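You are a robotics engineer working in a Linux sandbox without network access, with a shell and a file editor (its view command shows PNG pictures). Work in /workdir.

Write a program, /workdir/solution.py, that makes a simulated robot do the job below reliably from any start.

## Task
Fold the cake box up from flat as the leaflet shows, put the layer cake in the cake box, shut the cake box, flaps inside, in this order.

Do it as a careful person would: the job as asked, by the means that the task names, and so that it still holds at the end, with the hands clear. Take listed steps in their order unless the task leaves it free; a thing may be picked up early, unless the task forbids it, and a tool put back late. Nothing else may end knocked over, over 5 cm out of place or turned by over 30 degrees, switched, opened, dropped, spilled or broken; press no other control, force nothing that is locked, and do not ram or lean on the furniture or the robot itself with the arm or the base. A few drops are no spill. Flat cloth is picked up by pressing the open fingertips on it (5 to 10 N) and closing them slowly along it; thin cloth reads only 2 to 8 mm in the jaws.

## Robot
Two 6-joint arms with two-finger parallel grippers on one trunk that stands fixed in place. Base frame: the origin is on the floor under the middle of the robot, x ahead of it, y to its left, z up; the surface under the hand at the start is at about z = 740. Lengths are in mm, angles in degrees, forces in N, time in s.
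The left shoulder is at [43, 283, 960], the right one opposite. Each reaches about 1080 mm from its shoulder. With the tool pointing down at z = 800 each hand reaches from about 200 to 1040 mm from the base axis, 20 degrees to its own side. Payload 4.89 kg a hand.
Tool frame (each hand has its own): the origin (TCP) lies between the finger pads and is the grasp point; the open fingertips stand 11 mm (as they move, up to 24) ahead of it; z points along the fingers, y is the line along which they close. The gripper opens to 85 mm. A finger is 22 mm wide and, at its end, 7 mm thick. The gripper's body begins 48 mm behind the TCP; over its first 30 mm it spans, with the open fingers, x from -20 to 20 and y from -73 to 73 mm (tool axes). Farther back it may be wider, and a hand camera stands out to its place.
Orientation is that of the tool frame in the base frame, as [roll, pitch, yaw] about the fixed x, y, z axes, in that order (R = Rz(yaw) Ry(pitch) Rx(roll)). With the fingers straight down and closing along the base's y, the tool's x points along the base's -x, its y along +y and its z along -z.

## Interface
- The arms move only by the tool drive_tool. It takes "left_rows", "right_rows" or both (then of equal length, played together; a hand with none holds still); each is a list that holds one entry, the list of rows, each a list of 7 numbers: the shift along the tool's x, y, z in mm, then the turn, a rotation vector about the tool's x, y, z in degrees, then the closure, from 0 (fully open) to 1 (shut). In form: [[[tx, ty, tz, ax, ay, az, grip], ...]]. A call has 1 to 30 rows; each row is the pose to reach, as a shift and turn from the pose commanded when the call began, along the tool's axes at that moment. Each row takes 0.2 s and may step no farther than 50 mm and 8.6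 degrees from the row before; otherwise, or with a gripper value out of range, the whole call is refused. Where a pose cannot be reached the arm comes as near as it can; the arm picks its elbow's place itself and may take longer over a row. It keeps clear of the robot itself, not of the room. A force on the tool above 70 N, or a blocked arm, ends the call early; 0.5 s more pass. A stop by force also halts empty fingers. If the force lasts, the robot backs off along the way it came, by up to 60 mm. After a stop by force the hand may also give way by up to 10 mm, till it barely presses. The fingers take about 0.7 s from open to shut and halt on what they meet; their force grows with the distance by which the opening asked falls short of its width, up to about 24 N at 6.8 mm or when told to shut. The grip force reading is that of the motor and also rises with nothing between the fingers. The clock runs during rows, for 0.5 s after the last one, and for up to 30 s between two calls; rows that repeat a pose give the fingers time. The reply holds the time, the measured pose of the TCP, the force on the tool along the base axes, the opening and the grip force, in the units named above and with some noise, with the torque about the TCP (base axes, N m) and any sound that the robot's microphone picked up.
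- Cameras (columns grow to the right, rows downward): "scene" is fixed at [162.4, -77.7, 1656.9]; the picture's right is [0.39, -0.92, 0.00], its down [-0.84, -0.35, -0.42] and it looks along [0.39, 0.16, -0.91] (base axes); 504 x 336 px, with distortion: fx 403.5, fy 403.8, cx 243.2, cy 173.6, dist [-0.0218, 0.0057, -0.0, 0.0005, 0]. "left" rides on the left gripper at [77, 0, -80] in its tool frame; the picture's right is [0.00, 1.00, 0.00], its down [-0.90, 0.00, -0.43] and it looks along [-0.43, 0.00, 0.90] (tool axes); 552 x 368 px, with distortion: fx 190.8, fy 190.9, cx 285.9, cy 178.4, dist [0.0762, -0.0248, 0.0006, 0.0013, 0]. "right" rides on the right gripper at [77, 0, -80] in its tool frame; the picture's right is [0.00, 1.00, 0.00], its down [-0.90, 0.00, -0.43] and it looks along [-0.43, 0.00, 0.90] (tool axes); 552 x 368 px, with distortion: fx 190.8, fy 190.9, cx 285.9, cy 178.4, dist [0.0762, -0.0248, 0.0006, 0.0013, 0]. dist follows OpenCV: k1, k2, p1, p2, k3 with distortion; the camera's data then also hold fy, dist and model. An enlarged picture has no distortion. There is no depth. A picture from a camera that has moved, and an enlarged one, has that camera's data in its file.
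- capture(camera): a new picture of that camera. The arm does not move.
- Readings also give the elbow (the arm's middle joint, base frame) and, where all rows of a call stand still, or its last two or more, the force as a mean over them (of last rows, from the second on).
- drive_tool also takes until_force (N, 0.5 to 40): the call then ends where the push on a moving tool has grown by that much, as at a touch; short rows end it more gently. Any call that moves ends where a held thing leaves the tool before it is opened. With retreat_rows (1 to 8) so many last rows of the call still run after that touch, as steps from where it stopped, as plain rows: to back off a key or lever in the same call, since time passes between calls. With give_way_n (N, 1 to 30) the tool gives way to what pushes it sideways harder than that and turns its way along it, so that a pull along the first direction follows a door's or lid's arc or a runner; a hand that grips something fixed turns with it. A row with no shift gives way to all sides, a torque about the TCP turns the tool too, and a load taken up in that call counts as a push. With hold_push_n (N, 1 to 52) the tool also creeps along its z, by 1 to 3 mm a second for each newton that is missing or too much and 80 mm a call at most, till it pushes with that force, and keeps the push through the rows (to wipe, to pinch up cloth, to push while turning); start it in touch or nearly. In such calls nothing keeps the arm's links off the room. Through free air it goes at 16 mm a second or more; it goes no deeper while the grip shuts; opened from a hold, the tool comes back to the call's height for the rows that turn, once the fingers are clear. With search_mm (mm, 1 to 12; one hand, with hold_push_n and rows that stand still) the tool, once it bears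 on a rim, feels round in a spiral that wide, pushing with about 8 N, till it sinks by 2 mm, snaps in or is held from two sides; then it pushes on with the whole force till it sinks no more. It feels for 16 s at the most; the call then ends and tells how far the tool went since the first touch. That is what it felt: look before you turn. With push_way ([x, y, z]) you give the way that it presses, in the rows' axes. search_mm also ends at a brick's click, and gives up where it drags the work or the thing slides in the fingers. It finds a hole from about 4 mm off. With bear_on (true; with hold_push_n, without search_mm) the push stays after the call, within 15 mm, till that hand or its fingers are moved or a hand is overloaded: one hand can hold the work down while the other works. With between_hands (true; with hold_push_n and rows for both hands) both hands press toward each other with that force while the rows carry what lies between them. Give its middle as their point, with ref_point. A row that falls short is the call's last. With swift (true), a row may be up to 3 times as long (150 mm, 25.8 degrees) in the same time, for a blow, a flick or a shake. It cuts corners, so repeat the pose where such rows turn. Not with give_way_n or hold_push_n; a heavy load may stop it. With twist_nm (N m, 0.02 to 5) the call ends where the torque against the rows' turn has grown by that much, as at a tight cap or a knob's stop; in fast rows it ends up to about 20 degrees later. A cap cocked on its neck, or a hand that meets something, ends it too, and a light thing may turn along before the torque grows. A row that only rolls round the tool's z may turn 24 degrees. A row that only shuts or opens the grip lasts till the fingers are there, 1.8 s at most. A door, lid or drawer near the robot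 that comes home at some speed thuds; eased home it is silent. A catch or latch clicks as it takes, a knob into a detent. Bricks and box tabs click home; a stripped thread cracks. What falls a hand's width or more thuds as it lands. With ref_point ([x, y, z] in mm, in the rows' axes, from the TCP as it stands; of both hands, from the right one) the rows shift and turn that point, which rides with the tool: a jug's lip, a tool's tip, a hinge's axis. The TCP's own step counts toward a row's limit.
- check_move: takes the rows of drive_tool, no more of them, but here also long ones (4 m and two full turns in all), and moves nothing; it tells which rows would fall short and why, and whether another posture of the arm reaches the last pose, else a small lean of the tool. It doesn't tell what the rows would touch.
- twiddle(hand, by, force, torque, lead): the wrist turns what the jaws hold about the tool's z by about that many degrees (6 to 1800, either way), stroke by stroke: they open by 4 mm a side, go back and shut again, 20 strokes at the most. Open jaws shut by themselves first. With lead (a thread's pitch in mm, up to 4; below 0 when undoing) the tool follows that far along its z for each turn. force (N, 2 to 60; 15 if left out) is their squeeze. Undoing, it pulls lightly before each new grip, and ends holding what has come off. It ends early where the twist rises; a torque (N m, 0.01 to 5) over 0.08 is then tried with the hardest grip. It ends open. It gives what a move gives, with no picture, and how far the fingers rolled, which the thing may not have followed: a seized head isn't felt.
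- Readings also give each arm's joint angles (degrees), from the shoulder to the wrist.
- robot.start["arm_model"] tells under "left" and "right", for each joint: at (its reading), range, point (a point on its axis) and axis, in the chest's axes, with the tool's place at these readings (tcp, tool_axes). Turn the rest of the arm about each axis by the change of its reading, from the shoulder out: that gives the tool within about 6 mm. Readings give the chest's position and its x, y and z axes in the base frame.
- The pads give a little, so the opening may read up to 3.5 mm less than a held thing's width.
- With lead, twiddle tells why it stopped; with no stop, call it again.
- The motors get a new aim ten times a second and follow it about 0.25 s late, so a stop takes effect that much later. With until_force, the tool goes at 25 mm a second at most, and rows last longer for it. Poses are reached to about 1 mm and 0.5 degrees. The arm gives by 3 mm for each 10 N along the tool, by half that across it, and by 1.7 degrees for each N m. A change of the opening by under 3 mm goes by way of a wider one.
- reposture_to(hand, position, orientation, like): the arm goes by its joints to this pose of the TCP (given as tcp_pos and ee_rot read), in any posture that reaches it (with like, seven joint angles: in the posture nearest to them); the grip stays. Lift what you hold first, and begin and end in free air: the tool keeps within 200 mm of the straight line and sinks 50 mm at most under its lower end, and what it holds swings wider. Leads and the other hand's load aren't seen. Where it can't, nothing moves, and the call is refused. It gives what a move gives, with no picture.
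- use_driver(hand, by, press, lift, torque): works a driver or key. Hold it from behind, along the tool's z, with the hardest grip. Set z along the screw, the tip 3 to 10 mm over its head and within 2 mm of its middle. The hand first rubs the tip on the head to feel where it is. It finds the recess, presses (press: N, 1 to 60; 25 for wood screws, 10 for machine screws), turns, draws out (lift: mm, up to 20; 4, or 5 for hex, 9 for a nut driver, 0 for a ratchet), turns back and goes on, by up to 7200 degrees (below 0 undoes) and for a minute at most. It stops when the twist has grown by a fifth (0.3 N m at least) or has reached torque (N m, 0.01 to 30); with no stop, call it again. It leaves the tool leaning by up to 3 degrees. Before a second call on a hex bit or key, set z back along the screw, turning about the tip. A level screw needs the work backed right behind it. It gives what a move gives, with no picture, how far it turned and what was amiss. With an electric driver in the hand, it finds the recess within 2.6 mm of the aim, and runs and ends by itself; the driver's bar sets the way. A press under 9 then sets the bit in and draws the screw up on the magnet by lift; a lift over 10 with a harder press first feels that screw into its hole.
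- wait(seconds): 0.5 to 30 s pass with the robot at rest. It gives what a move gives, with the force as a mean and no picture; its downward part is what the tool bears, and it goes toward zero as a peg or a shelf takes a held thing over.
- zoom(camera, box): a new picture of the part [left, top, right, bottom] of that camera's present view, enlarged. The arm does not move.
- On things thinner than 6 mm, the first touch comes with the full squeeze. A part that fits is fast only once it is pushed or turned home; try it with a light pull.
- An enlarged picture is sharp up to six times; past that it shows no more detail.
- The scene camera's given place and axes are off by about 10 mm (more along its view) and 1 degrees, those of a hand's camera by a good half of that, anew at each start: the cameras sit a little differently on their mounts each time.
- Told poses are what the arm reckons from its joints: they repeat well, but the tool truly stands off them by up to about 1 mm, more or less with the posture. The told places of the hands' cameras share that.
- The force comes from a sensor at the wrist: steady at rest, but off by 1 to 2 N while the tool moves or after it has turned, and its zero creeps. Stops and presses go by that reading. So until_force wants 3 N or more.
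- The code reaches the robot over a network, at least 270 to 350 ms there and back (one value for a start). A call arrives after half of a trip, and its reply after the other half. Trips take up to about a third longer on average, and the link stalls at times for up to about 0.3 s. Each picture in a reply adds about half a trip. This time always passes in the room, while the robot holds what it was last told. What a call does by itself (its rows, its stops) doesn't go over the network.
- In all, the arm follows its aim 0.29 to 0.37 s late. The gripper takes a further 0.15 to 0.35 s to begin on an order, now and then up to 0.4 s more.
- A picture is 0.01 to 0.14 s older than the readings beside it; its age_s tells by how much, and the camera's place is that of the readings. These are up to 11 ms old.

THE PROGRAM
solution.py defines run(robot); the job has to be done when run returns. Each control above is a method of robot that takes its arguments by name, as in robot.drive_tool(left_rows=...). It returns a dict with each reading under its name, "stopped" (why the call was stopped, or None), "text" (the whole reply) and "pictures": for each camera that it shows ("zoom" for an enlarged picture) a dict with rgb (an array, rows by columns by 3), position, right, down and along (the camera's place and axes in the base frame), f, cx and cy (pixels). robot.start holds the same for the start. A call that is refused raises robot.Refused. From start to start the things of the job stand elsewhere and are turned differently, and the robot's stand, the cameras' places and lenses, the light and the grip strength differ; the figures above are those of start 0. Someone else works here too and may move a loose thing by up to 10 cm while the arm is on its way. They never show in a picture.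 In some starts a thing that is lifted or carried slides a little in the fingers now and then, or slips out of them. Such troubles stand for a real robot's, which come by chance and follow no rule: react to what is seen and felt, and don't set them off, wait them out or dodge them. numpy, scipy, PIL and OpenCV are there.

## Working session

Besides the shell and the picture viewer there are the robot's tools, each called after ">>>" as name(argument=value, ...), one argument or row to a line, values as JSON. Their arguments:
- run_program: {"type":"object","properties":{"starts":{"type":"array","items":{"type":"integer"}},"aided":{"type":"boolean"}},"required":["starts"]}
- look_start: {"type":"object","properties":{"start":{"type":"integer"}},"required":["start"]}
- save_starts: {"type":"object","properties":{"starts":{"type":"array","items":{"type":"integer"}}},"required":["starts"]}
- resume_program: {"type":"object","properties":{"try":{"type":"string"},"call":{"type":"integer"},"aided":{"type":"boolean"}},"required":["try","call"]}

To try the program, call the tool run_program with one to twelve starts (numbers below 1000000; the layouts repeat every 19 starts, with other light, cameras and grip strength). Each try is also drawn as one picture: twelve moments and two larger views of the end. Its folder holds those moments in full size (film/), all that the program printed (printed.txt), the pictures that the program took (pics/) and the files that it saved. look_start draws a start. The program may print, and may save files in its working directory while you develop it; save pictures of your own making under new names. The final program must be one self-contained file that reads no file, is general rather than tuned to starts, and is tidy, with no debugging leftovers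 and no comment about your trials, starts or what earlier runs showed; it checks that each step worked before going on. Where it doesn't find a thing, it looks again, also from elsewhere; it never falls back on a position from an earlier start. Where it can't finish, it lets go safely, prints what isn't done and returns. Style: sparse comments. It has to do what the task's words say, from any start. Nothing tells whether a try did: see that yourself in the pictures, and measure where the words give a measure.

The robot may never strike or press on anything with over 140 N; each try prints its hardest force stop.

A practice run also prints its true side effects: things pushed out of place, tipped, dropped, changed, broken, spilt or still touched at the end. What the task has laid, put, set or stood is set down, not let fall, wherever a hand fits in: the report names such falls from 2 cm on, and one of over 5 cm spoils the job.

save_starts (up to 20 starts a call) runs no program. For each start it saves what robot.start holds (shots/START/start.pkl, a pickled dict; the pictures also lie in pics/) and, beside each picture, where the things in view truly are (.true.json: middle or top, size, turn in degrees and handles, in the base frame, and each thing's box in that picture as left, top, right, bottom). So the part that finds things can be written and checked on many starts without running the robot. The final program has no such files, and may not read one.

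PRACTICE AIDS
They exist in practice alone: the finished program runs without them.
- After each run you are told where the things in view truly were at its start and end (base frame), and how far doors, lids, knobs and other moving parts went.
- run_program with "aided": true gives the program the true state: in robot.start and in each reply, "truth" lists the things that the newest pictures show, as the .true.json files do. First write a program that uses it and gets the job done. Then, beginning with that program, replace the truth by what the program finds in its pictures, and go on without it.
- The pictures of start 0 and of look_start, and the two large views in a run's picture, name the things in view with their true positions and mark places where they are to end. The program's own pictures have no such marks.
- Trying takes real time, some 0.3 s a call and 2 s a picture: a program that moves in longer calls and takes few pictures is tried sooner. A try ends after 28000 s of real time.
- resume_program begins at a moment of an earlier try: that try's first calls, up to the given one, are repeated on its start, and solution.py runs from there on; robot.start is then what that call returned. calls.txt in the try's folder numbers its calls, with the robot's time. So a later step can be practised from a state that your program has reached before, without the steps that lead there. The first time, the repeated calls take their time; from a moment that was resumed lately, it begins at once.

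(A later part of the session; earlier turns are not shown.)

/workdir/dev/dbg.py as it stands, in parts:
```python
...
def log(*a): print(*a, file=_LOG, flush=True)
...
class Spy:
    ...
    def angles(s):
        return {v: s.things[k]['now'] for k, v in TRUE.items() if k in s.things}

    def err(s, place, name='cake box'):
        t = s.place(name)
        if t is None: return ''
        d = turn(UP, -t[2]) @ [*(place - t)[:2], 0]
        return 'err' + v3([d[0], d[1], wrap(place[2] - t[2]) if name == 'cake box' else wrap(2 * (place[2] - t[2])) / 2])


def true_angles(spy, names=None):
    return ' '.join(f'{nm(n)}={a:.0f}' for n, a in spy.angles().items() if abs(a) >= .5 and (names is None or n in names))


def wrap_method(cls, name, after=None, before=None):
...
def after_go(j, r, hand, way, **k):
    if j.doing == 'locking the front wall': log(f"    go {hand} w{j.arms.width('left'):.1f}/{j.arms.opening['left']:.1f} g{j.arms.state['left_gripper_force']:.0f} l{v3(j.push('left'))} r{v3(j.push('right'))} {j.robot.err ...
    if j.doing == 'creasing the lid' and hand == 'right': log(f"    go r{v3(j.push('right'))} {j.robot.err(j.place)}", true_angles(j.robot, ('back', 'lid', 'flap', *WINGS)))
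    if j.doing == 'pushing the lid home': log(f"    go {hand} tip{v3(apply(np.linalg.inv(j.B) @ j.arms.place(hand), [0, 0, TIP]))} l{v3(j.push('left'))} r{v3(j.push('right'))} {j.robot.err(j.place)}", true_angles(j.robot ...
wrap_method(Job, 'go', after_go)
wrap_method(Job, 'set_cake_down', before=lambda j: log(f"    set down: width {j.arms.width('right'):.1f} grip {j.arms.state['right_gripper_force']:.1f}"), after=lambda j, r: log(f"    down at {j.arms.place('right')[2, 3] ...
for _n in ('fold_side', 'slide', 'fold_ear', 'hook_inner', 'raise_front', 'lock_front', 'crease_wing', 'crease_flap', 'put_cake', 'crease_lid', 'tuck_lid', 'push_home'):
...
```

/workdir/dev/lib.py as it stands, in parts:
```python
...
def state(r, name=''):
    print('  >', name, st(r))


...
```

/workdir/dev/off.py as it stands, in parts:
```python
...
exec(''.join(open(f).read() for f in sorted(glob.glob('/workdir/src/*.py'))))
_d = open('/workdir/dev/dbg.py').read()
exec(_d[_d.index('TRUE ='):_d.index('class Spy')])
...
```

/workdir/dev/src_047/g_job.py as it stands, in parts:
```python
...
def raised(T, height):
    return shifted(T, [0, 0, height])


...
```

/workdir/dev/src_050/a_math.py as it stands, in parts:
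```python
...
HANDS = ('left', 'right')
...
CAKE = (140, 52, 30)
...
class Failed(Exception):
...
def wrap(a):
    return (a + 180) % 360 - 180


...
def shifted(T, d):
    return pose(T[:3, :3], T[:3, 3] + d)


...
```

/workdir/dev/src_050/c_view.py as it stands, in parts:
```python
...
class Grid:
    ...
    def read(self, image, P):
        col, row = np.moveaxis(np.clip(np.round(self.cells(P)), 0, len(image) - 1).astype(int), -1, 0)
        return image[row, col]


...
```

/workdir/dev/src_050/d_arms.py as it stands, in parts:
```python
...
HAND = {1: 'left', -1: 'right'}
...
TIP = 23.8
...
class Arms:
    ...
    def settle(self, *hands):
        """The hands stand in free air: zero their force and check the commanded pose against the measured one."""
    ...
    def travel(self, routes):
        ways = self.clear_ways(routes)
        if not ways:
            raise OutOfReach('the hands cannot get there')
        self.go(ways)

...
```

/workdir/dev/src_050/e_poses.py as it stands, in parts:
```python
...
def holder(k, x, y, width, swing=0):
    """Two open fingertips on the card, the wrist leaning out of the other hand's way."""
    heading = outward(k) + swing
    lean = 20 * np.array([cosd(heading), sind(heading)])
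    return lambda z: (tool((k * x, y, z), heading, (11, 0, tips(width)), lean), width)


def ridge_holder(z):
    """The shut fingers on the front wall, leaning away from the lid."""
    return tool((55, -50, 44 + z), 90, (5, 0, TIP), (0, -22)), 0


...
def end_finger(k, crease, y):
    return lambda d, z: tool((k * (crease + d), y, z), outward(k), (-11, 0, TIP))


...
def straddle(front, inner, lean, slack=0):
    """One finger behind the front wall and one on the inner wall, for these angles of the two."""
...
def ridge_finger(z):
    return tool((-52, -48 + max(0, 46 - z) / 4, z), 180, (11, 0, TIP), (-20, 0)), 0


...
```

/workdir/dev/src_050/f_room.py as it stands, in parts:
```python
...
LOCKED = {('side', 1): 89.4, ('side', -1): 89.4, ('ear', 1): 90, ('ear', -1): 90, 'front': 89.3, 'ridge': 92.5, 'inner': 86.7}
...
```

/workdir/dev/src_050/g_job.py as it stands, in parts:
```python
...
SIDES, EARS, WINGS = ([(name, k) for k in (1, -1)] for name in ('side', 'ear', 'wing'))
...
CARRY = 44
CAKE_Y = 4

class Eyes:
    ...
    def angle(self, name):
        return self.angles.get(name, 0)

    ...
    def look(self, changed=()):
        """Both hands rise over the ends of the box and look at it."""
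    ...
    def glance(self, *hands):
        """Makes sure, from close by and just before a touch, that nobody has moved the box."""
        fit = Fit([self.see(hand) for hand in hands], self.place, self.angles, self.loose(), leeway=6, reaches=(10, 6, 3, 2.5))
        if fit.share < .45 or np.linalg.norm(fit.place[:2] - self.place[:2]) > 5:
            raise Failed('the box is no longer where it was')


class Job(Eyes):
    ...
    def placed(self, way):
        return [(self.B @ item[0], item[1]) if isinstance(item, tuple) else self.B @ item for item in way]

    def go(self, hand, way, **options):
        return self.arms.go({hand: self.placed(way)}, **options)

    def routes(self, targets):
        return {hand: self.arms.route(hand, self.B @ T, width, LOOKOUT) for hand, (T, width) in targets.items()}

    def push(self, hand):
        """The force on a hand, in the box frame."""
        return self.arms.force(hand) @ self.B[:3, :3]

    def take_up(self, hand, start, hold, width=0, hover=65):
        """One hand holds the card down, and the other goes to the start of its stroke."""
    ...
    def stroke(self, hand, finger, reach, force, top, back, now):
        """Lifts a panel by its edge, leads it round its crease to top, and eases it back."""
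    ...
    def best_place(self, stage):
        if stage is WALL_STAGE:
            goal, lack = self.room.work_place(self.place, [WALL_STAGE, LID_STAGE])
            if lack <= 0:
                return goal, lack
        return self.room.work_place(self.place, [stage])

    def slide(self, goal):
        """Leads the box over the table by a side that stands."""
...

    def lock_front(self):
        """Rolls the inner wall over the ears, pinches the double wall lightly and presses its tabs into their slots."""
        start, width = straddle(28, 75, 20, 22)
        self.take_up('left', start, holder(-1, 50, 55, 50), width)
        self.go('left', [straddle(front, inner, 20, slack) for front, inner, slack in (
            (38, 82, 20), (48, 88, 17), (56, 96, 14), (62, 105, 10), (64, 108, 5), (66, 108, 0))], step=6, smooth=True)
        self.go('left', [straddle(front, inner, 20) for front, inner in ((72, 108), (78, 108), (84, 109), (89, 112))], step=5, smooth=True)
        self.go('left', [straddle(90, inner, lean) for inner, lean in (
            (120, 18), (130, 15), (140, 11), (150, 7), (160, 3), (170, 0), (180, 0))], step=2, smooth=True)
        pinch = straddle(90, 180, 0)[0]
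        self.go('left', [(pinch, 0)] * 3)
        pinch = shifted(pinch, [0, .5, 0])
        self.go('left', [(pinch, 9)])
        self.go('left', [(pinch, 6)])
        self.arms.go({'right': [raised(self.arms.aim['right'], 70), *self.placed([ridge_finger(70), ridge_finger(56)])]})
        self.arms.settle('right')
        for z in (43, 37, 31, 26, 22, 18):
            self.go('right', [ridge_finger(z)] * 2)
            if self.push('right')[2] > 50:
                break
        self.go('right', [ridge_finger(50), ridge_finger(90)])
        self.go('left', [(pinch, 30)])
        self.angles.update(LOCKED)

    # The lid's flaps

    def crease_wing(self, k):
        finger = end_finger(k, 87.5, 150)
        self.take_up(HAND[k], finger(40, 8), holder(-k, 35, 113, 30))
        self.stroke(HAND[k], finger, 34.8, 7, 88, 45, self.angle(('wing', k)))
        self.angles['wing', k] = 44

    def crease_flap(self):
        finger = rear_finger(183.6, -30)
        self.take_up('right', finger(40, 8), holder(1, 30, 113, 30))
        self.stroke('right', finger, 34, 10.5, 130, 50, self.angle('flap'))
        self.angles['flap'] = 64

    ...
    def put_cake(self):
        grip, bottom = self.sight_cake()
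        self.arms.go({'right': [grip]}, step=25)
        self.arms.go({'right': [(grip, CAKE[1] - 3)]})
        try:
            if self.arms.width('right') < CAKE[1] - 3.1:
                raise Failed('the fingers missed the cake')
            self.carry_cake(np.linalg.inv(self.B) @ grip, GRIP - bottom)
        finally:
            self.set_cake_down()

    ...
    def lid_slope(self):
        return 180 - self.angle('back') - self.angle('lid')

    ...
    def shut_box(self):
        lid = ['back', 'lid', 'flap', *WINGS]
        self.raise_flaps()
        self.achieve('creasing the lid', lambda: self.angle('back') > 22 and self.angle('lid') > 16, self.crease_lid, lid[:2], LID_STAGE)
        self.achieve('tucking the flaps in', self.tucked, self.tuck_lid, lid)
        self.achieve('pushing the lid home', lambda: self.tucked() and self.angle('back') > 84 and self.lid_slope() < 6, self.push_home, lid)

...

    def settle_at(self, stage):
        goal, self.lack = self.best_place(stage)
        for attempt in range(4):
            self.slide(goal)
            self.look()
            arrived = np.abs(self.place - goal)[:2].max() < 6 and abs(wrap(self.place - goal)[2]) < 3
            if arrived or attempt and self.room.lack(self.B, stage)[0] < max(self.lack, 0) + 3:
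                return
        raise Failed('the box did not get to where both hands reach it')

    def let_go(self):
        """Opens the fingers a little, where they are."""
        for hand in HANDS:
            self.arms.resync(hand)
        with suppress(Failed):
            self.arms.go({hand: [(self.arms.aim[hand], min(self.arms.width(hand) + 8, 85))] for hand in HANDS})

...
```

```bash
cd /workdir; python3 - <<'EOF'
import re
p='src/e_poses.py'; s=open(p).read()
s=s.replace("(5, 0, TIP), (0, -22)), 0","(5, 0, TIP), (12, -22)), 0")
s=s.replace('leaning away from the lid."""','leaning away from the lid and the other arm."""')
open(p,'w').write(s)
p='src/g_job.py'; s=open(p).read()
s=s.replace("CAKE_Y = 4","CAKE_Y = 9")
old=s[s.index("    def lock_front(self):"):s.index("    # The lid's flaps")]
new='''    def square_sides(self):
        """Pushes both sides upright at once. Sides that lean out hold the ears so high that the inner wall jams on them."""
        fingers = {HAND[k]: end_finger(k, 91, 0) for k in (1, -1)}
        self.arms.travel(self.routes({hand: (finger(32, 85), 0) for hand, finger in fingers.items()}))
        self.glance(*HANDS)
        for way, step in (([(32, 28), (18, 28)], 30), ([(1, 28)] * 4, 5), ([(20, 28)], 7)):
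            self.arms.go({hand: self.placed([finger(*stop) for stop in way]) for hand, finger in fingers.items()}, step=step)
        self.angles.update(dict.fromkeys(SIDES, 80))

    def roll_inner(self):
        """Stands the front wall up and rolls the inner wall over the ears."""
        start, width = straddle(28, 75, 20, 22)
        self.take_up('left', start, holder(-1, 50, 55, 50), width)
        self.angles.update({'front': 50, 'inner': 79, **dict.fromkeys(EARS, 80)})
        self.go('left', [straddle(front, inner, 20, slack) for front, inner, slack in (
            (38, 82, 20), (48, 88, 17), (56, 96, 14), (62, 105, 10), (64, 108, 5), (66, 108, 0))], step=6, smooth=True)
        self.go('left', [straddle(front, inner, 20) for front, inner in ((72, 108), (78, 108), (84, 109), (89, 112))], step=5, smooth=True)
        roll = [straddle(90, inner, lean) for inner, lean in ((120, 18), (130, 15), (140, 11), (150, 7), (160, 3), (170, 0), (180, 0))]
        if not self.go('left', roll, step=2, smooth=True, until_force=35) or self.arms.width('left') > 17:
            raise Failed('the inner wall jammed on the ears')

    def lock_front(self):
        """Pinches the double wall lightly and presses its tabs into their slots."""
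        self.square_sides()
        self.roll_inner()
        pinch = straddle(90, 180, 0)[0]
        self.go('left', [(pinch, 0)] * 3)
        pinch = shifted(pinch, [0, .5, 0])
        self.go('left', [(pinch, 9)])
        self.go('left', [(pinch, 6)])
        self.arms.go({'right': [raised(self.arms.aim['right'], 70), *self.placed([ridge_finger(70), ridge_finger(56)])]})
        self.arms.settle('right')
        for z in (43, 37, 31, 26, 22, 18):
            self.go('right', [ridge_finger(z)] * 2)
            if 'click' in self.arms.state['text']:
                self.angles.update(LOCKED)
            if self.push('right')[2] > 46:
                break
        self.go('right', [ridge_finger(50), ridge_finger(90)])
        self.go('left', [(pinch, 30)])

'''
s=s.replace(old,new)
s=s.replace("self.stroke('right', finger, 34, 10.5, 130, 50, self.angle('flap'))\n        self.angles['flap'] = 64","self.stroke('right', finger, 34, 10.5, 145, 55, self.angle('flap'))\n        self.angles['flap'] = 72")
s=s.replace("if self.arms.width('right') < CAKE[1] - 3.1:","if self.arms.width('right') < CAKE[1] - 2:")
s=s.replace("self.angle('back') > 84 and self.lid_slope() < 6","self.angle('back') > 81 and self.lid_slope() < 6")
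old=s[s.index("    def settle_at(self, stage):"):s.index("    def let_go(self):")]
new='''    def settle_at(self, stage):
        goal, least = self.best_place(stage)
        for attempt in range(4):
            self.slide(goal)
            self.look()
            lack = self.room.lack(self.B, stage)[0]
            arrived = np.abs(self.place - goal)[:2].max() < 6 and abs(wrap(self.place - goal)[2]) < 3
            if arrived or attempt and lack < max(least, 0) + 3:
                self.lack = max(least, lack)
                return
        raise Failed('the box did not get to where both hands reach it')

'''
s=s.replace(old,new)
open(p,'w').write(s)
p='dev/dbg.py'; s=open(p).read()
s=s.replace("true_angles(j.robot, ('front', 'ridge', 'inner', *EARS))","true_angles(j.robot, ('front', 'ridge', 'inner', *EARS, *SIDES))")
s=s.replace("wrap_method(Job, 'go', after_go)","wrap_method(Job, 'go', after_go)\nwrap_method(Job, 'square_sides', lambda j, r: log('    squared', j.robot.err(j.place), true_angles(j.robot)))")
open(p,'w').write(s)
EOF
grep -h "set down" runs/0{49,50}_*/log.txt; grep -n "cake" src/g_job.py | head -5; grep -h -A3 "^put_cake" runs/050_start5/log.txt; grep -n -i "grip_width\|drive" runs/050_start5/calls.txt | sed -n 130,134p | cut -c1-200
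```

```text
    set down: width 51.9 grip 9.6
    set down: width 52.1 grip 7.7
    set down: width 51.9 grip 9.0
    set down: width 52.0 grip 15.8
    set down: width 52.0 grip 10.9
    set down: width 52.1 grip 12.0
    set down: width 52.1 grip 7.4
    set down: width 52.1 grip 8.5
    set down: width 52.4 grip 8.6
    set down: width 49.6 grip 0.0
    set down: width 52.0 grip 10.9
    set down: width 52.0 grip 11.0
    set down: width 52.1 grip 11.3
    set down: width 52.0 grip 8.9
    set down: width 52.0 grip 10.5
    set down: width 52.1 grip 7.2
    set down: width 52.2 grip 13.2
14:    """Knows where the box and the cake are, and how the creases stand."""
20:        self.cake, self.room, self.views = None, None, []
66:                view = self.find_cake(views)
67:                self.room = Room(views, self.place, search_board(view, self.cake)[1])
72:    def find_cake(self, views):
put_cake [] #187
    cake [425.6 -151.9 134.9] err[3.1 0.5 -0.1]
    glance l err[1.5 -0.5 0.0] d0.8 sh0.97 n193
    glance l err[1.1 -0.2 0.1] d0.3 sh0.96 n163
195:195 338.1 s drive_tool
197:197 345.2 s drive_tool
199:199 347.6 s drive_tool
200:200 351.8 s drive_tool
201:201 354.0 s drive_tool
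```

```bash
cd /workdir; python3 - <<'EOF'
p='src/g_job.py'; s=open(p).read()
old=s[s.index("        self.arms.go({'right': [grip]}, step=25)"):s.index("        try:\n            if self.arms.width('right') <")]
new='''        if not self.arms.go({'right': [grip]}, step=5, until_force=7):
            raise Failed('a finger landed on the cake')
        self.arms.go({'right': [(grip, CAKE[1] - 3)]})
'''
s=s.replace(old,new).replace("< CAKE[1] - 2:","< CAKE[1] - 1.5:")
open(p,'w').write(s)
EOF
dev/build.sh dbg.py; timeout 500 python3 dev/fake.py 19 2>&1 | tail -8
```

```text
    go right w6.0/6.0 g0 l[0.0 0.0 1.5] r[0.0 0.0 1.5] err[110.3 48.0 130.0] 
    go right w6.0/6.0 g0 l[0.0 0.0 1.5] r[0.0 0.0 1.5] err[110.3 48.0 130.0] 
    go right w6.0/6.0 g0 l[0.0 0.0 1.5] r[0.0 0.0 1.5] err[110.3 48.0 130.0] 
    go left w30.0/30.0 g0 l[0.0 0.0 1.5] r[0.0 0.0 1.5] err[110.3 48.0 130.0] 
  look #244 t356 [552.3 115.9 90.1] err[110.2 48.0 130.1] sh1.00 s+=80/-0 e+=80 s-=79/-0 e-=80/-0 ridge=6/-0 inner=79/-0 front=50/-0
PRINT Not done: locking the front wall and what comes after it (it did not work in five attempts).
end #246 t360 
 8.114051580429077
```

```bash
cd /workdir; cat dev/fake.py | cut -c1-220
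```

```text
"""An ideal robot that shows whatever the job expects: only for catching slips in the code."""
import os, sys, pickle, time
os.makedirs('/tmp/fake', exist_ok=True); os.chdir('/tmp/fake')
exec(open('/workdir/solution.py').read())
d = pickle.load(open(f'/workdir/runs/043_start{sys.argv[1]}/data.pkl', 'rb'))
T0 = {k['name']: k for v in d['views'] for k in v['truth']}
tp = lambda n: np.array([*T0[n]['centre'][:2], T0[n]['yaw']], float)
JOB = []
class Fake:
    class Refused(Exception): pass
    def __init__(s):
        s.start = d['start']; s.T = {h: pose(Rotation.from_euler('xyz', s.start[h + '_ee_rot'], degrees=True).as_matrix(), s.start[h + '_tcp_pos']) for h in HANDS}
        s.w = dict.fromkeys(HANDS, 85); s.t = 0; s.cake = tp('layer cake'); s.z = 12
    def reply(s):
        r = dict(stopped=None, text='', time_s=s.t)
        for h in HANDS: r.update({h + "_gripper_force": 0, h + "_tcp_pos": s.T[h][:3, 3], h + '_ee_rot': Rotation.from_matrix(s.T[h][:3, :3]).as_euler('xyz', degrees=True), h + '_force': np.zeros(3), h + '_grip_width': s
        return r
    def check_move(s, **k): return dict(text='')
    def drive_tool(s, **k):
        for h in HANDS:
            if h + '_rows' in k:
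                rows = np.array(k[h + '_rows'][0]); n = len(rows); assert n <= 30
                P = [np.eye(4)] + [pose(turn(r[3:6], 1), r[:3]) for r in rows]
                for A, B in zip(P, P[1:]): assert np.linalg.norm((A - B)[:3, 3]) <= 50 and np.linalg.norm(rotvec(A, B)) <= 8.6
                s.T[h] = s.T[h] @ P[-1]; s.w[h] = 85 * (1 - rows[-1, 6])
                worst = max(strain(h, s.T[h] @ np.linalg.inv(P[-1]) @ Q) for Q in P)
                if worst > 0: log(f'      strain {h} {worst:.0f}')
                if h == 'right' and abs(s.w[h] - 49) < .1: s.cake, s.z = planar(s.T[h]), max(1, s.T[h][2, 3] - TABLE - 4 - tips(52))
        s.t += n * .2 + .85
        return s.reply()
    def capture(s, camera):
        pic = dict(d['start']['pictures'][camera]); T = s.T.get(camera); s.t += .5
        if T is not None:
            pic.update(position=apply(T, [77, 0, -80]), right=T[:3, :3] @ [0, 1, 0], down=T[:3, :3] @ [-.903, 0, -.4297], along=T[:3, :3] @ [-.4297, 0, .903])
        im = np.zeros(pic['rgb'].shape, np.float32) + (170, 125, 85); pic['rgb'] = np.uint8(im); v = View(pic, camera, np.zeros(6)); j = JOB[0]
        place = j.place if j.angles else tp('cake box')
        for shape, col in ((block(on_table(*tp('cake board')), 200, 130, 0, 12), (205, 175, 115)), (card_shape(on_table(*place), j.angles), (170, 55, 50)), (block(on_table(*s.cake), 140, 52, s.z, s.z + 30), (140, 85, 40)
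            m = v.cover(shape)[..., None]; im = im * (1 - m) + m * np.array(col)
        pic['rgb'] = np.uint8(im)
        return dict(pictures={camera: pic}, text='')
wrap_method(Eyes, '__init__', lambda j, *a: JOB.append(j))
Job.push = lambda s, h: np.array([0, 0, 1.5]) + 7 * np.r_[np.sign(np.round((np.linalg.inv(s.B) @ s.arms.aim[h])[:2, 3] / [150, 100])), 0]
Job.catch = lambda s, h, f, r, force: (0, r - 3, -1)
Arms.bear = lambda *a: None
t = time.time(); run(Fake()); print(open('log.txt').read(), time.time() - t)
```

```bash
cd /workdir; sed -i "s/r = dict(stopped=None, text='', time_s=s.t)/r = dict(stopped=None, text='click', time_s=s.t)/" dev/fake.py; timeout 500 python3 dev/fake.py 19 2>&1 | grep -v "  go \|glance\|guide" | tail -22 | cut -c1-150
```

```text
    cake in False err[16.8 -2.1 1.0] [-262.5 45.3 0.0]
put_cake [] #209
      #210 drive_tool: click
      #212 drive_tool: click
      #214 drive_tool: click
    cake [516.8 -152.9 139.1] err[27.4 -0.8 1.1]
      #216 drive_tool: click
      #217 drive_tool: click
    set down: width 49.0 grip 0.0
      #218 drive_tool: click
      #219 drive_tool: click
    down at 3.0 [752.0, 782.0]
PRINT putting the cake in: the fingers missed the cake
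      #220 drive_tool: click
      #221 drive_tool: click
  look #223 t343 [553.4 115.7 90.0] err[111.2 48.6 130.0] sh1.00 s+=89/-0 s-=89/-0 e-=90/-0 ridge=92/-0 inner=87/-0 front=89/-0 w+=44/0 w-=45/0 flap=7
    cake in False err[27.4 -0.8 1.1] [-268.6 36.8 0.0]
PRINT Not done: putting the cake in and what comes after it (it did not work in five attempts).
      #224 drive_tool: click
      #225 drive_tool: click
end #225 t347 
 9.257221698760986
```

```bash
cd /workdir; sed -i "s/text='click', time_s/text='click' * (JOB != [] and JOB[0].doing.startswith('lock') and s.T['right'][2, 3] < 790 and s.w['right'] < 1), time_s/; s/s.cake, s.z = planar(s.T\[h\])/s.w[h], s.cake, s.z = 52, planar(s.T[h])/" dev/fake.py; timeout 500 python3 dev/fake.py 19 2>&1 | grep -v "  go \|glance\|guide" | tail -16 | cut -c1-150
```

```text
  File "<string>", line 1055, in lock_front
  File "<string>", line 1361, in method
  File "<string>", line 1035, in square_sides
  File "<string>", line 559, in travel
  File "<string>", line 514, in go
  File "<string>", line 1330, in call
  File "/workdir/dev/fake.py", line 30, in drive_tool
    return s.reply()
           ~~~~~~~^^
  File "/workdir/dev/fake.py", line 15, in reply
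    r = dict(stopped=None, text='click' * (JOB != [] and JOB[0].doing.startswith('lock') and s.T['right'][2, 3] < 790 and s.w['right'] < 1), time_s=s.
                                ~~~~~~~~^~~~~~~~~~~~~~~~~~~~~~~~~~~~~~~~~~~~~~~~~~~~~~~~~~~~~~~~~~~~~~~~~~~~~~~~~~~~~~~~~~~~~~~~~~~~~~~~~~~
TypeError: can't multiply sequence by non-int of type 'numpy.bool'

end #90 t141 
 5.533122301101685
```

```bash
cd /workdir; sed -i "s/text='click' \* (JOB/text='click' * bool(JOB/" dev/fake.py; timeout 500 python3 dev/fake.py 19 2>&1 | grep -v "  go \|glance\|guide" | tail -12 | cut -c1-150
```

```text
    down at 3.0 [752.0, 782.0]
  look #170 t262 [552.9 115.7 90.0] err[110.8 48.2 130.0] sh1.00 s+=89/-0 s-=89/-0 e-=90/-0 ridge=92/-0 inner=87/-0 front=89/-0 w+=44/0 w-=45/0 flap=7
    cake in True err[-131.5 217.6 -47.0] [0.0 8.0 0.0]
crease_lid [] #170
  look #185 t289 [553.1 115.7 90.0] err[111.0 48.4 130.0] sh1.00 s+=89/-0 s-=89/-0 e-=90/-0 ridge=92/-0 inner=87/-0 front=89/-0 w+=36/0 w-=36/0 flap=7
tuck_lid [] #185
  look #199 t313 [553.3 115.7 90.0] err[111.1 48.5 130.0] sh1.00 s+=89/-0 s-=89/-0 e-=90/-0 ridge=92/-0 inner=87/-0 front=89/-0 w+=88/0 w-=88/0 flap=7
push_home [] #199
  look #215 t341 [553.6 115.7 90.0] err[111.3 48.7 130.0] sh1.00 s+=89/-0 s-=89/-0 e-=90/-0 ridge=92/-0 inner=87/-0 front=89/-0 w+=88/0 w-=88/0 flap=8
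PRINT The box is folded up and shut, with the cake in it.
end #216 t344 
 9.39481496810913
```

>>> run_program(
  starts=[38,40,41,47,48,49,50,51,52,54,55],
  aided=true,
)

```text
start 38: the program ran to its end; ended at 513 s after 293 calls; force stops 0; side effects: none; picture: runs/052_start38/film.png
truly, at the start (base frame, mm): cake box middle [437.0, 150.0, 741.0], turned -40.0 degrees; layer cake middle [497.0, -134.0, 767.0], turned -42.0 degrees; cake box inside top [437.0, 151.0, 742.0], turned -40.0 degrees; cake board middle [497.0, -134.0, 746.0], turned -46.0 degrees; cake box lid flap middle [566.0, 304.0, 741.0], turned to 0.0 degrees (shut 90.0, open 0.0); box leaflet middle [782.0, 163.0, 873.0], turned -97.0 degrees; cake box right front ear middle [474.0, 22.0, 741.0], turned to -0.0 degrees (shut 90.0, open 0.0); cake box lid middle [525.0, 256.0, 741.0], turned to 0.0 degrees (shut 90.0, open 0.0); cake box right side middle [522.0, 78.0, 741.0], turned to -0.0 degrees (shut 90.0, open 0.0); cake box right lid wing middle [606.0, 192.0, 741.0], turned to 0.0 degrees (shut 90.0, open 0.0); cake box left lid wing middle [449.0, 324.0, 741.0], turned to 0.0 degrees (shut 90.0, open 0.0); cake box back wall middle [482.0, 204.0, 741.0], turned to 0.0 degrees (shut 90.0, open 0.0); cake box inner wall middle [361.0, 61.0, 741.0], turned to -0.0 degrees (shut 90.0, open 0.0); cake box wall top middle [376.0, 78.0, 741.0], turned to -0.0 degrees (shut 90.0, open 0.0); cake box front wall middle [391.0, 96.0, 741.0], turned to -0.0 degrees (shut 90.0, open 0.0)
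truly, at the end (base frame, mm): cake box inside top [500.0, 135.0, 742.0], turned 107.0 degrees; cake box lid middle [497.0, 134.0, 782.0], turned to 92.3 degrees (shut 90.0, open 0.0); cake box right side middle [475.0, 221.0, 762.0], turned to 91.5 degrees (shut 90.0, open 0.0); cake box left side middle [527.0, 48.0, 762.0], turned to 91.5 degrees (shut 90.0, open 0.0); cake box wall top middle [547.0, 149.0, 783.0], turned to 85.5 degrees (shut 90.0, open 0.0); cake box back wall middle [453.0, 120.0, 762.0], turned to 89.3 degrees (shut 90.0, open 0.0); cake box inner wall middle [544.0, 148.0, 763.0], turned to 93.5 degrees (shut 90.0, open 0.0); cake box front wall middle [549.0, 149.0, 762.0], turned to 89.3 degrees (shut 90.0, open 0.0); cake board middle [497.0, -134.0, 746.0], turned -46.0 degrees; box leaflet middle [782.0, 163.0, 873.0], turned -97.0 degrees
truly, parts that move: cake box lid flap turns from 90 (shut) to 0 (open) degrees: 0 at the start, 0 to 141.5 on the way, 87.8 at the end; cake box right front ear turns from 90 (shut) to 0 (open) degrees: -0 at the start, -45.8 to 140.9 on the way, 89.6 at the end; cake box lid turns from 90 (shut) to 0 (open) degrees: 0 at the start, 0 to 126.1 on the way, 92.3 at the end; cake box right side turns from 90 (shut) to 0 (open) degrees: -0 at the start, -0 to 155.9 on the way, 91.5 at the end; cake box right lid wing turns from 90 (shut) to 0 (open) degrees: 0 at the start, 0 to 100.9 on the way, 87.7 at the end; cake box left lid wing turns from 90 (shut) to 0 (open) degrees: 0 at the start, 0 to 98.2 on the way, 87.7 at the end; cake box back wall turns from 90 (shut) to 0 (open) degrees: 0 at the start, -0.9 to 90.2 on the way, 89.3 at the end; cake box inner wall turns from 90 (shut) to 0 (open)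 degrees: -0 at the start, -0 to 147.9 on the way, 93.5 at the end
The box is folded up and shut, with the cake in it.

start 40: the program ran to its end; ended at 487 s after 272 calls; force stops 1, the hardest at 70 N; side effects: none; picture: runs/052_start40/film.png
truly, at the start (base frame, mm): cake box middle [461.0, 197.0, 741.0], turned -32.0 degrees; layer cake middle [469.0, -185.0, 767.0], turned -112.0 degrees; cake box inside top [461.0, 198.0, 742.0], turned -32.0 degrees; cake box lid flap middle [566.0, 368.0, 741.0], turned to 0.0 degrees (shut 90.0, open 0.0); cake board middle [469.0, -185.0, 746.0], turned -116.0 degrees; box leaflet middle [752.0, 175.0, 873.0], turned -88.0 degrees; cake box right lid wing middle [622.0, 263.0, 741.0], turned to 0.0 degrees (shut 90.0, open 0.0); cake box lid middle [533.0, 315.0, 741.0], turned to 0.0 degrees (shut 90.0, open 0.0); cake box left lid wing middle [447.0, 371.0, 741.0], turned to 0.0 degrees (shut 90.0, open 0.0); cake box back wall middle [498.0, 258.0, 741.0], turned to 0.0 degrees (shut 90.0, open 0.0); cake box right front ear middle [517.0, 76.0, 741.0], turned to -0.0 degrees (shut 90.0, open 0.0); cake box right side middle [556.0, 139.0, 741.0], turned to -0.0 degrees (shut 90.0, open 0.0)
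truly, at the end (base frame, mm): cake box inside top [480.0, 100.0, 742.0], turned 116.0 degrees; cake box lid middle [477.0, 98.0, 783.0], turned to 91.9 degrees (shut 90.0, open 0.0); cake box right lid wing middle [440.0, 179.0, 768.0], turned to 87.3 degrees (shut 90.0, open 0.0); cake box left lid wing middle [518.0, 20.0, 768.0], turned to 87.3 degrees (shut 90.0, open 0.0); cake box right side middle [441.0, 183.0, 762.0], turned to 89.0 degrees (shut 90.0, open 0.0); cake box left side middle [522.0, 19.0, 762.0], turned to 89.0 degrees (shut 90.0, open 0.0); cake box wall top middle [524.0, 122.0, 783.0], turned to 86.9 degrees (shut 90.0, open 0.0); cake box back wall middle [436.0, 78.0, 762.0], turned to 87.5 degrees (shut 90.0, open 0.0); cake box inner wall middle [522.0, 120.0, 763.0], turned to 92.1 degrees (shut 90.0, open 0.0); cake box front wall middle [526.0, 123.0, 762.0], turned to 89.3 degrees (shut 90.0, open 0.0); cake board middle [469.0, -185.0, 746.0], turned -116.0 degrees; box leaflet middle [752.0, 175.0, 873.0], turned -88.0 degrees
truly, parts that move: cake box lid flap turns from 90 (shut) to 0 (open) degrees: 0 at the start, 0 to 138.6 on the way, 87.7 at the end; cake box right lid wing turns from 90 (shut) to 0 (open) degrees: 0 at the start, 0 to 95.8 on the way, 87.3 at the end; cake box lid turns from 90 (shut) to 0 (open) degrees: 0 at the start, 0 to 121.6 on the way, 91.9 at the end; cake box left lid wing turns from 90 (shut) to 0 (open) degrees: 0 at the start, 0 to 101.1 on the way, 87.3 at the end; cake box back wall turns from 90 (shut) to 0 (open) degrees: 0 at the start, -0.3 to 90.5 on the way, 87.5 at the end; cake box right front ear turns from 90 (shut) to 0 (open) degrees: -0 at the start, -46.2 to 144.8 on the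 way, 89.5 at the end; cake box right side turns from 90 (shut) to 0 (open) degrees: -0 at the start, -0 to 156 on the way, 89 at the end; cake box left side turns from 90 (shut) to 0 (open) degrees: -0 at the start, -0 to 156.4 on the way, 89 at the end
creasing the lid's wings: stopped in row 3 (left hand): the force on the tool passed its limit at 70 N (the readings are from after the stop); the commanded pose is now the measured one
The box is folded up and shut, with the cake in it.

start 41: the program ran to its end; ended at 516 s after 298 calls; force stops 0; side effects: none; picture: runs/052_start41/film.png
truly, at the start (base frame, mm): cake box middle [410.0, 207.0, 741.0], turned -73.0 degrees; layer cake middle [479.0, -180.0, 767.0], turned 59.0 degrees; cake box inside top [411.0, 207.0, 742.0], turned -73.0 degrees; cake board middle [479.0, -180.0, 746.0], turned 55.0 degrees; cake box left lid wing middle [514.0, 346.0, 741.0], turned to 0.0 degrees (shut 90.0, open 0.0); cake box left side middle [377.0, 314.0, 741.0], turned to -0.0 degrees (shut 90.0, open 0.0); cake box lid middle [541.0, 247.0, 741.0], turned to 0.0 degrees (shut 90.0, open 0.0); cake box right side middle [443.0, 100.0, 741.0], turned to -0.0 degrees (shut 90.0, open 0.0); cake box back wall middle [477.0, 228.0, 741.0], turned to 0.0 degrees (shut 90.0, open 0.0); cake box lid flap middle [602.0, 266.0, 741.0], turned to 0.0 degrees (shut 90.0, open 0.0); cake box right lid wing middle [574.0, 150.0, 741.0], turned to 0.0 degrees (shut 90.0, open 0.0); cake box right front ear middle [371.0, 78.0, 741.0], turned to -0.0 degrees (shut 90.0, open 0.0); box leaflet middle [778.0, 289.0, 873.0], turned -77.0 degrees; cake box left front ear middle [306.0, 292.0, 741.0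], turned to -0.0 degrees (shut 90.0, open 0.0); cake box front wall middle [342.0, 186.0, 741.0], turned to -0.0 degrees (shut 90.0, open 0.0); cake box wall top middle [320.0, 179.0, 741.0], turned to -0.0 degrees (shut 90.0, open 0.0)
truly, at the end (base frame, mm): cake box inside top [522.0, 106.0, 742.0], turned 92.0 degrees; cake box lid middle [518.0, 106.0, 783.0], turned to 92.0 degrees (shut 90.0, open 0.0); cake box right lid wing middle [517.0, 194.0, 768.0], turned to 87.3 degrees (shut 90.0, open 0.0); cake box left lid wing middle [524.0, 18.0, 768.0], turned to 87.3 degrees (shut 90.0, open 0.0); cake box right side middle [520.0, 198.0, 762.0], turned to 89.1 degrees (shut 90.0, open 0.0); cake box left side middle [526.0, 15.0, 762.0], turned to 89.0 degrees (shut 90.0, open 0.0); cake box wall top middle [570.0, 108.0, 783.0], turned to 87.7 degrees (shut 90.0, open 0.0); cake box back wall middle [472.0, 105.0, 762.0], turned to 87.5 degrees (shut 90.0, open 0.0); cake box inner wall middle [568.0, 108.0, 762.0], turned to 91.3 degrees (shut 90.0, open 0.0); cake box front wall middle [573.0, 108.0, 762.0], turned to 89.3 degrees (shut 90.0, open 0.0); cake board middle [479.0, -180.0, 746.0], turned 55.0 degrees; box leaflet middle [778.0, 289.0, 873.0], turned -77.0 degrees
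truly, parts that move: cake box left lid wing turns from 90 (shut) to 0 (open) degrees: 0 at the start, 0 to 95.5 on the way, 87.3 at the end; cake box left side turns from 90 (shut) to 0 (open) degrees: -0 at the start, -0 to 155.5 on the way, 89 at the end; cake box lid turns from 90 (shut) to 0 (open) degrees: 0 at the start, 0 to 121 on the way, 92 at the end; cake box right side turns from 90 (shut) to 0 (open) degrees: -0 at the start, -0 to 156.2 on the way, 89.1 at the end; cake box back wall turns from 90 (shut) to 0 (open) degrees: 0 at the start, -0.3 to 90.4 on the way, 87.5 at the end; cake box lid flap turns from 90 (shut) to 0 (open) degrees: 0 at the start, 0 to 138.9 on the way, 87.6 at the end; cake box right lid wing turns from 90 (shut) to 0 (open) degrees: 0 at the start, 0 to 100.5 on the way, 87.3 at the end; cake box right front ear turns from 90 (shut) to 0 (open) degrees: -0 at the start, -47.2 to 141.4 on the way, 89.5 at the end
The box is folded up and shut, with the cake in it.

start 47: the program ran to its end; ended at 265 s after 156 calls; force stops 0; side effects: none; picture: runs/052_start47/film.png
truly, at the start (base frame, mm): cake box middle [369.0, 84.0, 741.0], turned -12.0 degrees; layer cake middle [384.0, -264.0, 767.0], turned -54.0 degrees; cake box inside top [369.0, 85.0, 742.0], turned -12.0 degrees; box leaflet middle [659.0, 187.0, 873.0], turned -92.0 degrees; cake box right lid wing middle [499.0, 199.0, 741.0], turned to 0.0 degrees (shut 90.0, open 0.0); cake board middle [384.0, -264.0, 746.0], turned -58.0 degrees; cake box lid flap middle [411.0, 280.0, 741.0], turned to 0.0 degrees (shut 90.0, open 0.0); cake box lid middle [398.0, 218.0, 741.0], turned to 0.0 degrees (shut 90.0, open 0.0); cake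 box back wall middle [384.0, 153.0, 741.0], turned to 0.0 degrees (shut 90.0, open 0.0); cake box right side middle [478.0, 60.0, 741.0], turned to -0.0 degrees (shut 90.0, open 0.0); cake box left lid wing middle [298.0, 243.0, 741.0], turned to 0.0 degrees (shut 90.0, open 0.0); cake box right front ear middle [462.0, -13.0, 741.0], turned to -0.0 degrees (shut 90.0, open 0.0); cake box front wall middle [354.0, 15.0, 741.0], turned to -0.0 degrees (shut 90.0, open 0.0); cake box left side middle [259.0, 108.0, 741.0], turned to -0.0 degrees (shut 90.0, open 0.0); cake box wall top middle [349.0, -8.0, 741.0], turned to -0.0 degrees (shut 90.0, open 0.0); cake box inner wall middle [344.0, -31.0, 741.0], turned to -0.0 degrees (shut 90.0, open 0.0)
truly, at the end (base frame, mm): cake box middle [392.0, 32.0, 741.0], turned 124.0 degrees; layer cake middle [384.0, -264.0, 767.0], turned -54.0 degrees; cake box inside top [391.0, 32.0, 742.0], turned 124.0 degrees; cake box left side middle [445.0, -46.0, 762.0], turned to 78.8 degrees (shut 90.0, open 0.0); cake box left front ear middle [510.0, -11.0, 760.0], turned to -15.7 degrees (shut 90.0, open 0.0); cake box right side middle [329.0, 125.0, 741.0], turned to 0.1 degrees (shut 90.0, open 0.0); cake box back wall middle [333.0, -7.0, 741.0], turned to 0.0 degrees (shut 90.0, open 0.0); cake box left lid wing middle [333.0, -131.0, 741.0], turned to 0.0 degrees (shut 90.0, open 0.0); cake box right lid wing middle [218.0, 39.0, 741.0], turned to 0.1 degrees (shut 90.0, open 0.0); cake box right front ear middle [391.0, 167.0, 741.0], turned to -0.0 degrees (shut 90.0, open 0.0); cake box lid middle [278.0, -45.0, 741.0], turned to -0.1 degrees (shut 90.0, open 0.0); cake box front wall middle [450.0, 72.0, 741.0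], turned to 0.1 degrees (shut 90.0, open 0.0); cake box wall top middle [470.0, 85.0, 741.0], turned to -0.0 degrees (shut 90.0, open 0.0); cake box inner wall middle [489.0, 98.0, 741.0], turned to -0.0 degrees (shut 90.0, open 0.0); cake box lid flap middle [225.0, -80.0, 741.0], turned to -0.0 degrees (shut 90.0, open 0.0); cake board middle [384.0, -264.0, 746.0], turned -58.0 degrees
truly, parts that move: cake box right lid wing turns from 90 (shut) to 0 (open) degrees: 0 at the start, 0 to 0.1 on the way, 0.1 at the end; cake box lid flap turns from 90 (shut) to 0 (open) degrees: 0 at the start, 0 to 0 on the way, -0 at the end; cake box lid turns from 90 (shut) to 0 (open) degrees: 0 at the start, -0.1 to 0.1 on the way, -0.1 at the end; cake box back wall turns from 90 (shut) to 0 (open) degrees: 0 at the start, 0 to 0.5 on the way, 0 at the end; cake box right side turns from 90 (shut) to 0 (open) degrees: -0 at the start, -0 to 0.1 on the way, 0.1 at the end; cake box left lid wing turns from 90 (shut) to 0 (open) degrees: 0 at the start, 0 to 0 on the way, 0 at the end; cake box right front ear turns from 90 (shut) to 0 (open) degrees: -0 at the start, -0 to -0 on the way, -0 at the end; cake box front wall turns from 90 (shut) to 0 (open) degrees: -0 at the start, -0 to 0.1 on the way, 0.1 at the end
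folding up the sides: the finger did not catch the card's edge
folding up the sides: the finger did not catch the card's edge
folding up the sides: the finger did not catch the card's edge
folding up the sides: the finger did not catch the card's edge
folding up the sides: the finger did not catch the card's edge
Not done: folding up the sides and what comes after it (it did not work in five attempts).

start 48: the program ran to its end; ended at 548 s after 322 calls; force stops 0; side effects: none; picture: runs/052_start48/film.png
truly, at the start (base frame, mm): cake box middle [529.0, 203.0, 741.0], turned -8.0 degrees; layer cake middle [505.0, -196.0, 767.0], turned -21.0 degrees; cake box inside top [529.0, 204.0, 742.0], turned -8.0 degrees; cake box right lid wing middle [650.0, 328.0, 741.0], turned to 0.0 degrees (shut 90.0, open 0.0); box leaflet middle [793.0, 139.0, 873.0], turned -94.0 degrees; cake box lid flap middle [556.0, 402.0, 741.0], turned to 0.0 degrees (shut 90.0, open 0.0); cake box lid middle [548.0, 340.0, 741.0], turned to 0.0 degrees (shut 90.0, open 0.0); cake box right side middle [640.0, 188.0, 741.0], turned to -0.0 degrees (shut 90.0, open 0.0); cake box back wall middle [539.0, 273.0, 741.0], turned to 0.0 degrees (shut 90.0, open 0.0); cake board middle [505.0, -196.0, 746.0], turned -25.0 degrees; cake box left lid wing middle [447.0, 356.0, 741.0], turned to 0.0 degrees (shut 90.0, open 0.0); cake box right front ear middle [630.0, 115.0, 741.0], turned to -0.0 degrees (shut 90.0, open 0.0); cake box front wall middle [520.0, 133.0, 741.0], turned to -0.0 degrees (shut 90.0, open 0.0); cake box wall top middle [516.0, 110.0, 741.0], turned to -0.0 degrees (shut 90.0, open 0.0); cake box inner wall middle [513.0, 87.0,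 741.0], turned to -0.0 degrees (shut 90.0, open 0.0); cake box left side middle [418.0, 218.0, 741.0], turned to -0.0 degrees (shut 90.0, open 0.0)
truly, at the end (base frame, mm): cake box inside top [504.0, 78.0, 742.0], turned 94.0 degrees; cake box lid middle [500.0, 78.0, 783.0], turned to 90.4 degrees (shut 90.0, open 0.0); cake box right lid wing middle [497.0, 166.0, 768.0], turned to 87.3 degrees (shut 90.0, open 0.0); cake box left lid wing middle [509.0, -10.0, 768.0], turned to 87.3 degrees (shut 90.0, open 0.0); cake box right side middle [499.0, 169.0, 762.0], turned to 89.0 degrees (shut 90.0, open 0.0); cake box left side middle [511.0, -13.0, 762.0], turned to 89.0 degrees (shut 90.0, open 0.0); cake box wall top middle [552.0, 81.0, 783.0], turned to 87.3 degrees (shut 90.0, open 0.0); cake box back wall middle [455.0, 75.0, 762.0], turned to 88.9 degrees (shut 90.0, open 0.0); cake box inner wall middle [549.0, 81.0, 763.0], turned to 91.7 degrees (shut 90.0, open 0.0); cake box front wall middle [555.0, 81.0, 762.0], turned to 89.3 degrees (shut 90.0, open 0.0); cake board middle [505.0, -196.0, 746.0], turned -25.0 degrees; box leaflet middle [793.0, 139.0, 873.0], turned -94.0 degrees
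truly, parts that move: cake box right lid wing turns from 90 (shut) to 0 (open) degrees: 0 at the start, 0 to 95 on the way, 87.3 at the end; cake box lid flap turns from 90 (shut) to 0 (open) degrees: 0 at the start, -1.9 to 142.1 on the way, 89.5 at the end; cake box lid turns from 90 (shut) to 0 (open) degrees: 0 at the start, 0 to 120.3 on the way, 90.4 at the end; cake box right side turns from 90 (shut) to 0 (open) degrees: -0 at the start, -0 to 155.2 on the way, 89 at the end; cake box back wall turns from 90 (shut) to 0 (open) degrees: 0 at the start, -0.8 to 90.5 on the way, 88.9 at the end; cake box left lid wing turns from 90 (shut) to 0 (open) degrees: 0 at the start, 0 to 102.7 on the way, 87.3 at the end; cake box right front ear turns from 90 (shut) to 0 (open) degrees: -0 at the start, -43.9 to 139.1 on the way, 89.5 at the end; cake box front wall turns from 90 (shut) to 0 (open) degrees: -0 at the start, -0 to 91.5 on the way, 89.3 at the end
locking the front wall: the inner wall jammed on the ears
The box is folded up and shut, with the cake in it.

start 49: the program ran to its end; ended at 518 s after 293 calls; force stops 0; side effects: none; picture: runs/052_start49/film.png
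truly, at the start (base frame, mm): cake box middle [410.0, 248.0, 741.0], turned -153.0 degrees; layer cake middle [470.0, -252.0, 767.0], turned -147.0 degrees; cake box inside top [411.0, 247.0, 742.0], turned -153.0 degrees; cake box left front ear middle [475.0, 366.0, 741.0], turned to -0.0 degrees (shut 90.0, open 0.0); cake box left side middle [510.0, 300.0, 741.0], turned to -0.0 degrees (shut 90.0, open 0.0); cake box front wall middle [377.0, 311.0, 741.0], turned to -0.0 degrees (shut 90.0, open 0.0); cake box wall top middle [367.0, 332.0, 741.0], turned to -0.0 degrees (shut 90.0, open 0.0); cake board middle [470.0, -252.0, 746.0], turned -151.0 degrees; cake box inner wall middle [356.0, 352.0, 741.0], turned to -0.0 degrees (shut 90.0, open 0.0); cake box lid flap middle [503.0, 70.0, 741.0], turned to 0.0 degrees (shut 90.0, open 0.0); box leaflet middle [716.0, 193.0, 873.0], turned -96.0 degrees; cake box back wall middle [443.0, 186.0, 741.0], turned to 0.0 degrees (shut 90.0, open 0.0); cake box left lid wing middle [566.0, 171.0, 741.0], turned to 0.0 degrees (shut 90.0, open 0.0); cake box lid middle [474.0, 126.0, 741.0], turned to 0.0 degrees (shut 90.0, open 0.0); cake box right lid wing middle [384.0, 76.0, 741.0], turned to 0.0 degrees (shut 90.0, open 0.0); cake box right front ear middle [277.0, 263.0, 741.0], turned to -0.0 degrees (shut 90.0, open 0.0)
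truly, at the end (base frame, mm): cake box inside top [440.0, 24.0, 742.0], turned 114.0 degrees; cake box lid middle [437.0, 23.0, 783.0], turned to 91.6 degrees (shut 90.0, open 0.0); cake box right lid wing middle [403.0, 104.0, 768.0], turned to 87.3 degrees (shut 90.0, open 0.0); cake box left lid wing middle [476.0, -57.0, 768.0], turned to 87.3 degrees (shut 90.0, open 0.0); cake box right side middle [404.0, 108.0, 762.0], turned to 89.0 degrees (shut 90.0, open 0.0); cake box left side middle [479.0, -59.0, 762.0], turned to 89.0 degrees (shut 90.0, open 0.0); cake box wall top middle [485.0, 44.0, 783.0], turned to 86.8 degrees (shut 90.0, open 0.0); cake box back wall middle [396.0, 4.0, 762.0], turned to 88.5 degrees (shut 90.0, open 0.0); cake box inner wall middle [482.0, 43.0, 763.0], turned to 92.2 degrees (shut 90.0, open 0.0); cake box front wall middle [487.0, 45.0, 762.0], turned to 89.3 degrees (shut 90.0, open 0.0); cake board middle [470.0, -252.0, 746.0], turned -151.0 degrees; box leaflet middle [716.0, 193.0, 873.0], turned -96.0 degrees
truly, parts that move: cake box left front ear turns from 90 (shut) to 0 (open) degrees: -0 at the start, -50.2 to 142.8 on the way, 89.5 at the end; cake box left side turns from 90 (shut) to 0 (open) degrees: -0 at the start, -0 to 157 on the way, 89 at the end; cake box front wall turns from 90 (shut) to 0 (open) degrees: -0 at the start, -0.2 to 90.7 on the way, 89.3 at the end; cake box wall top turns from 90 (shut) to 0 (open) degrees: -0 at the start, -0.2 to 88.8 on the way, 86.8 at the end; cake box inner wall turns from 90 (shut) to 0 (open) degrees: -0 at the start, -0 to 148.8 on the way, 92.2 at the end; cake box lid flap turns from 90 (shut) to 0 (open) degrees: 0 at the start, 0 to 140.7 on the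 way, 88.3 at the end; cake box back wall turns from 90 (shut) to 0 (open) degrees: 0 at the start, -0.6 to 91 on the way, 88.5 at the end; cake box left lid wing turns from 90 (shut) to 0 (open) degrees: 0 at the start, 0 to 100.5 on the way, 87.3 at the end
The box is folded up and shut, with the cake in it.

start 50: the program ran to its end; ended at 460 s after 266 calls; force stops 0; side effects: none; picture: runs/052_start50/film.png
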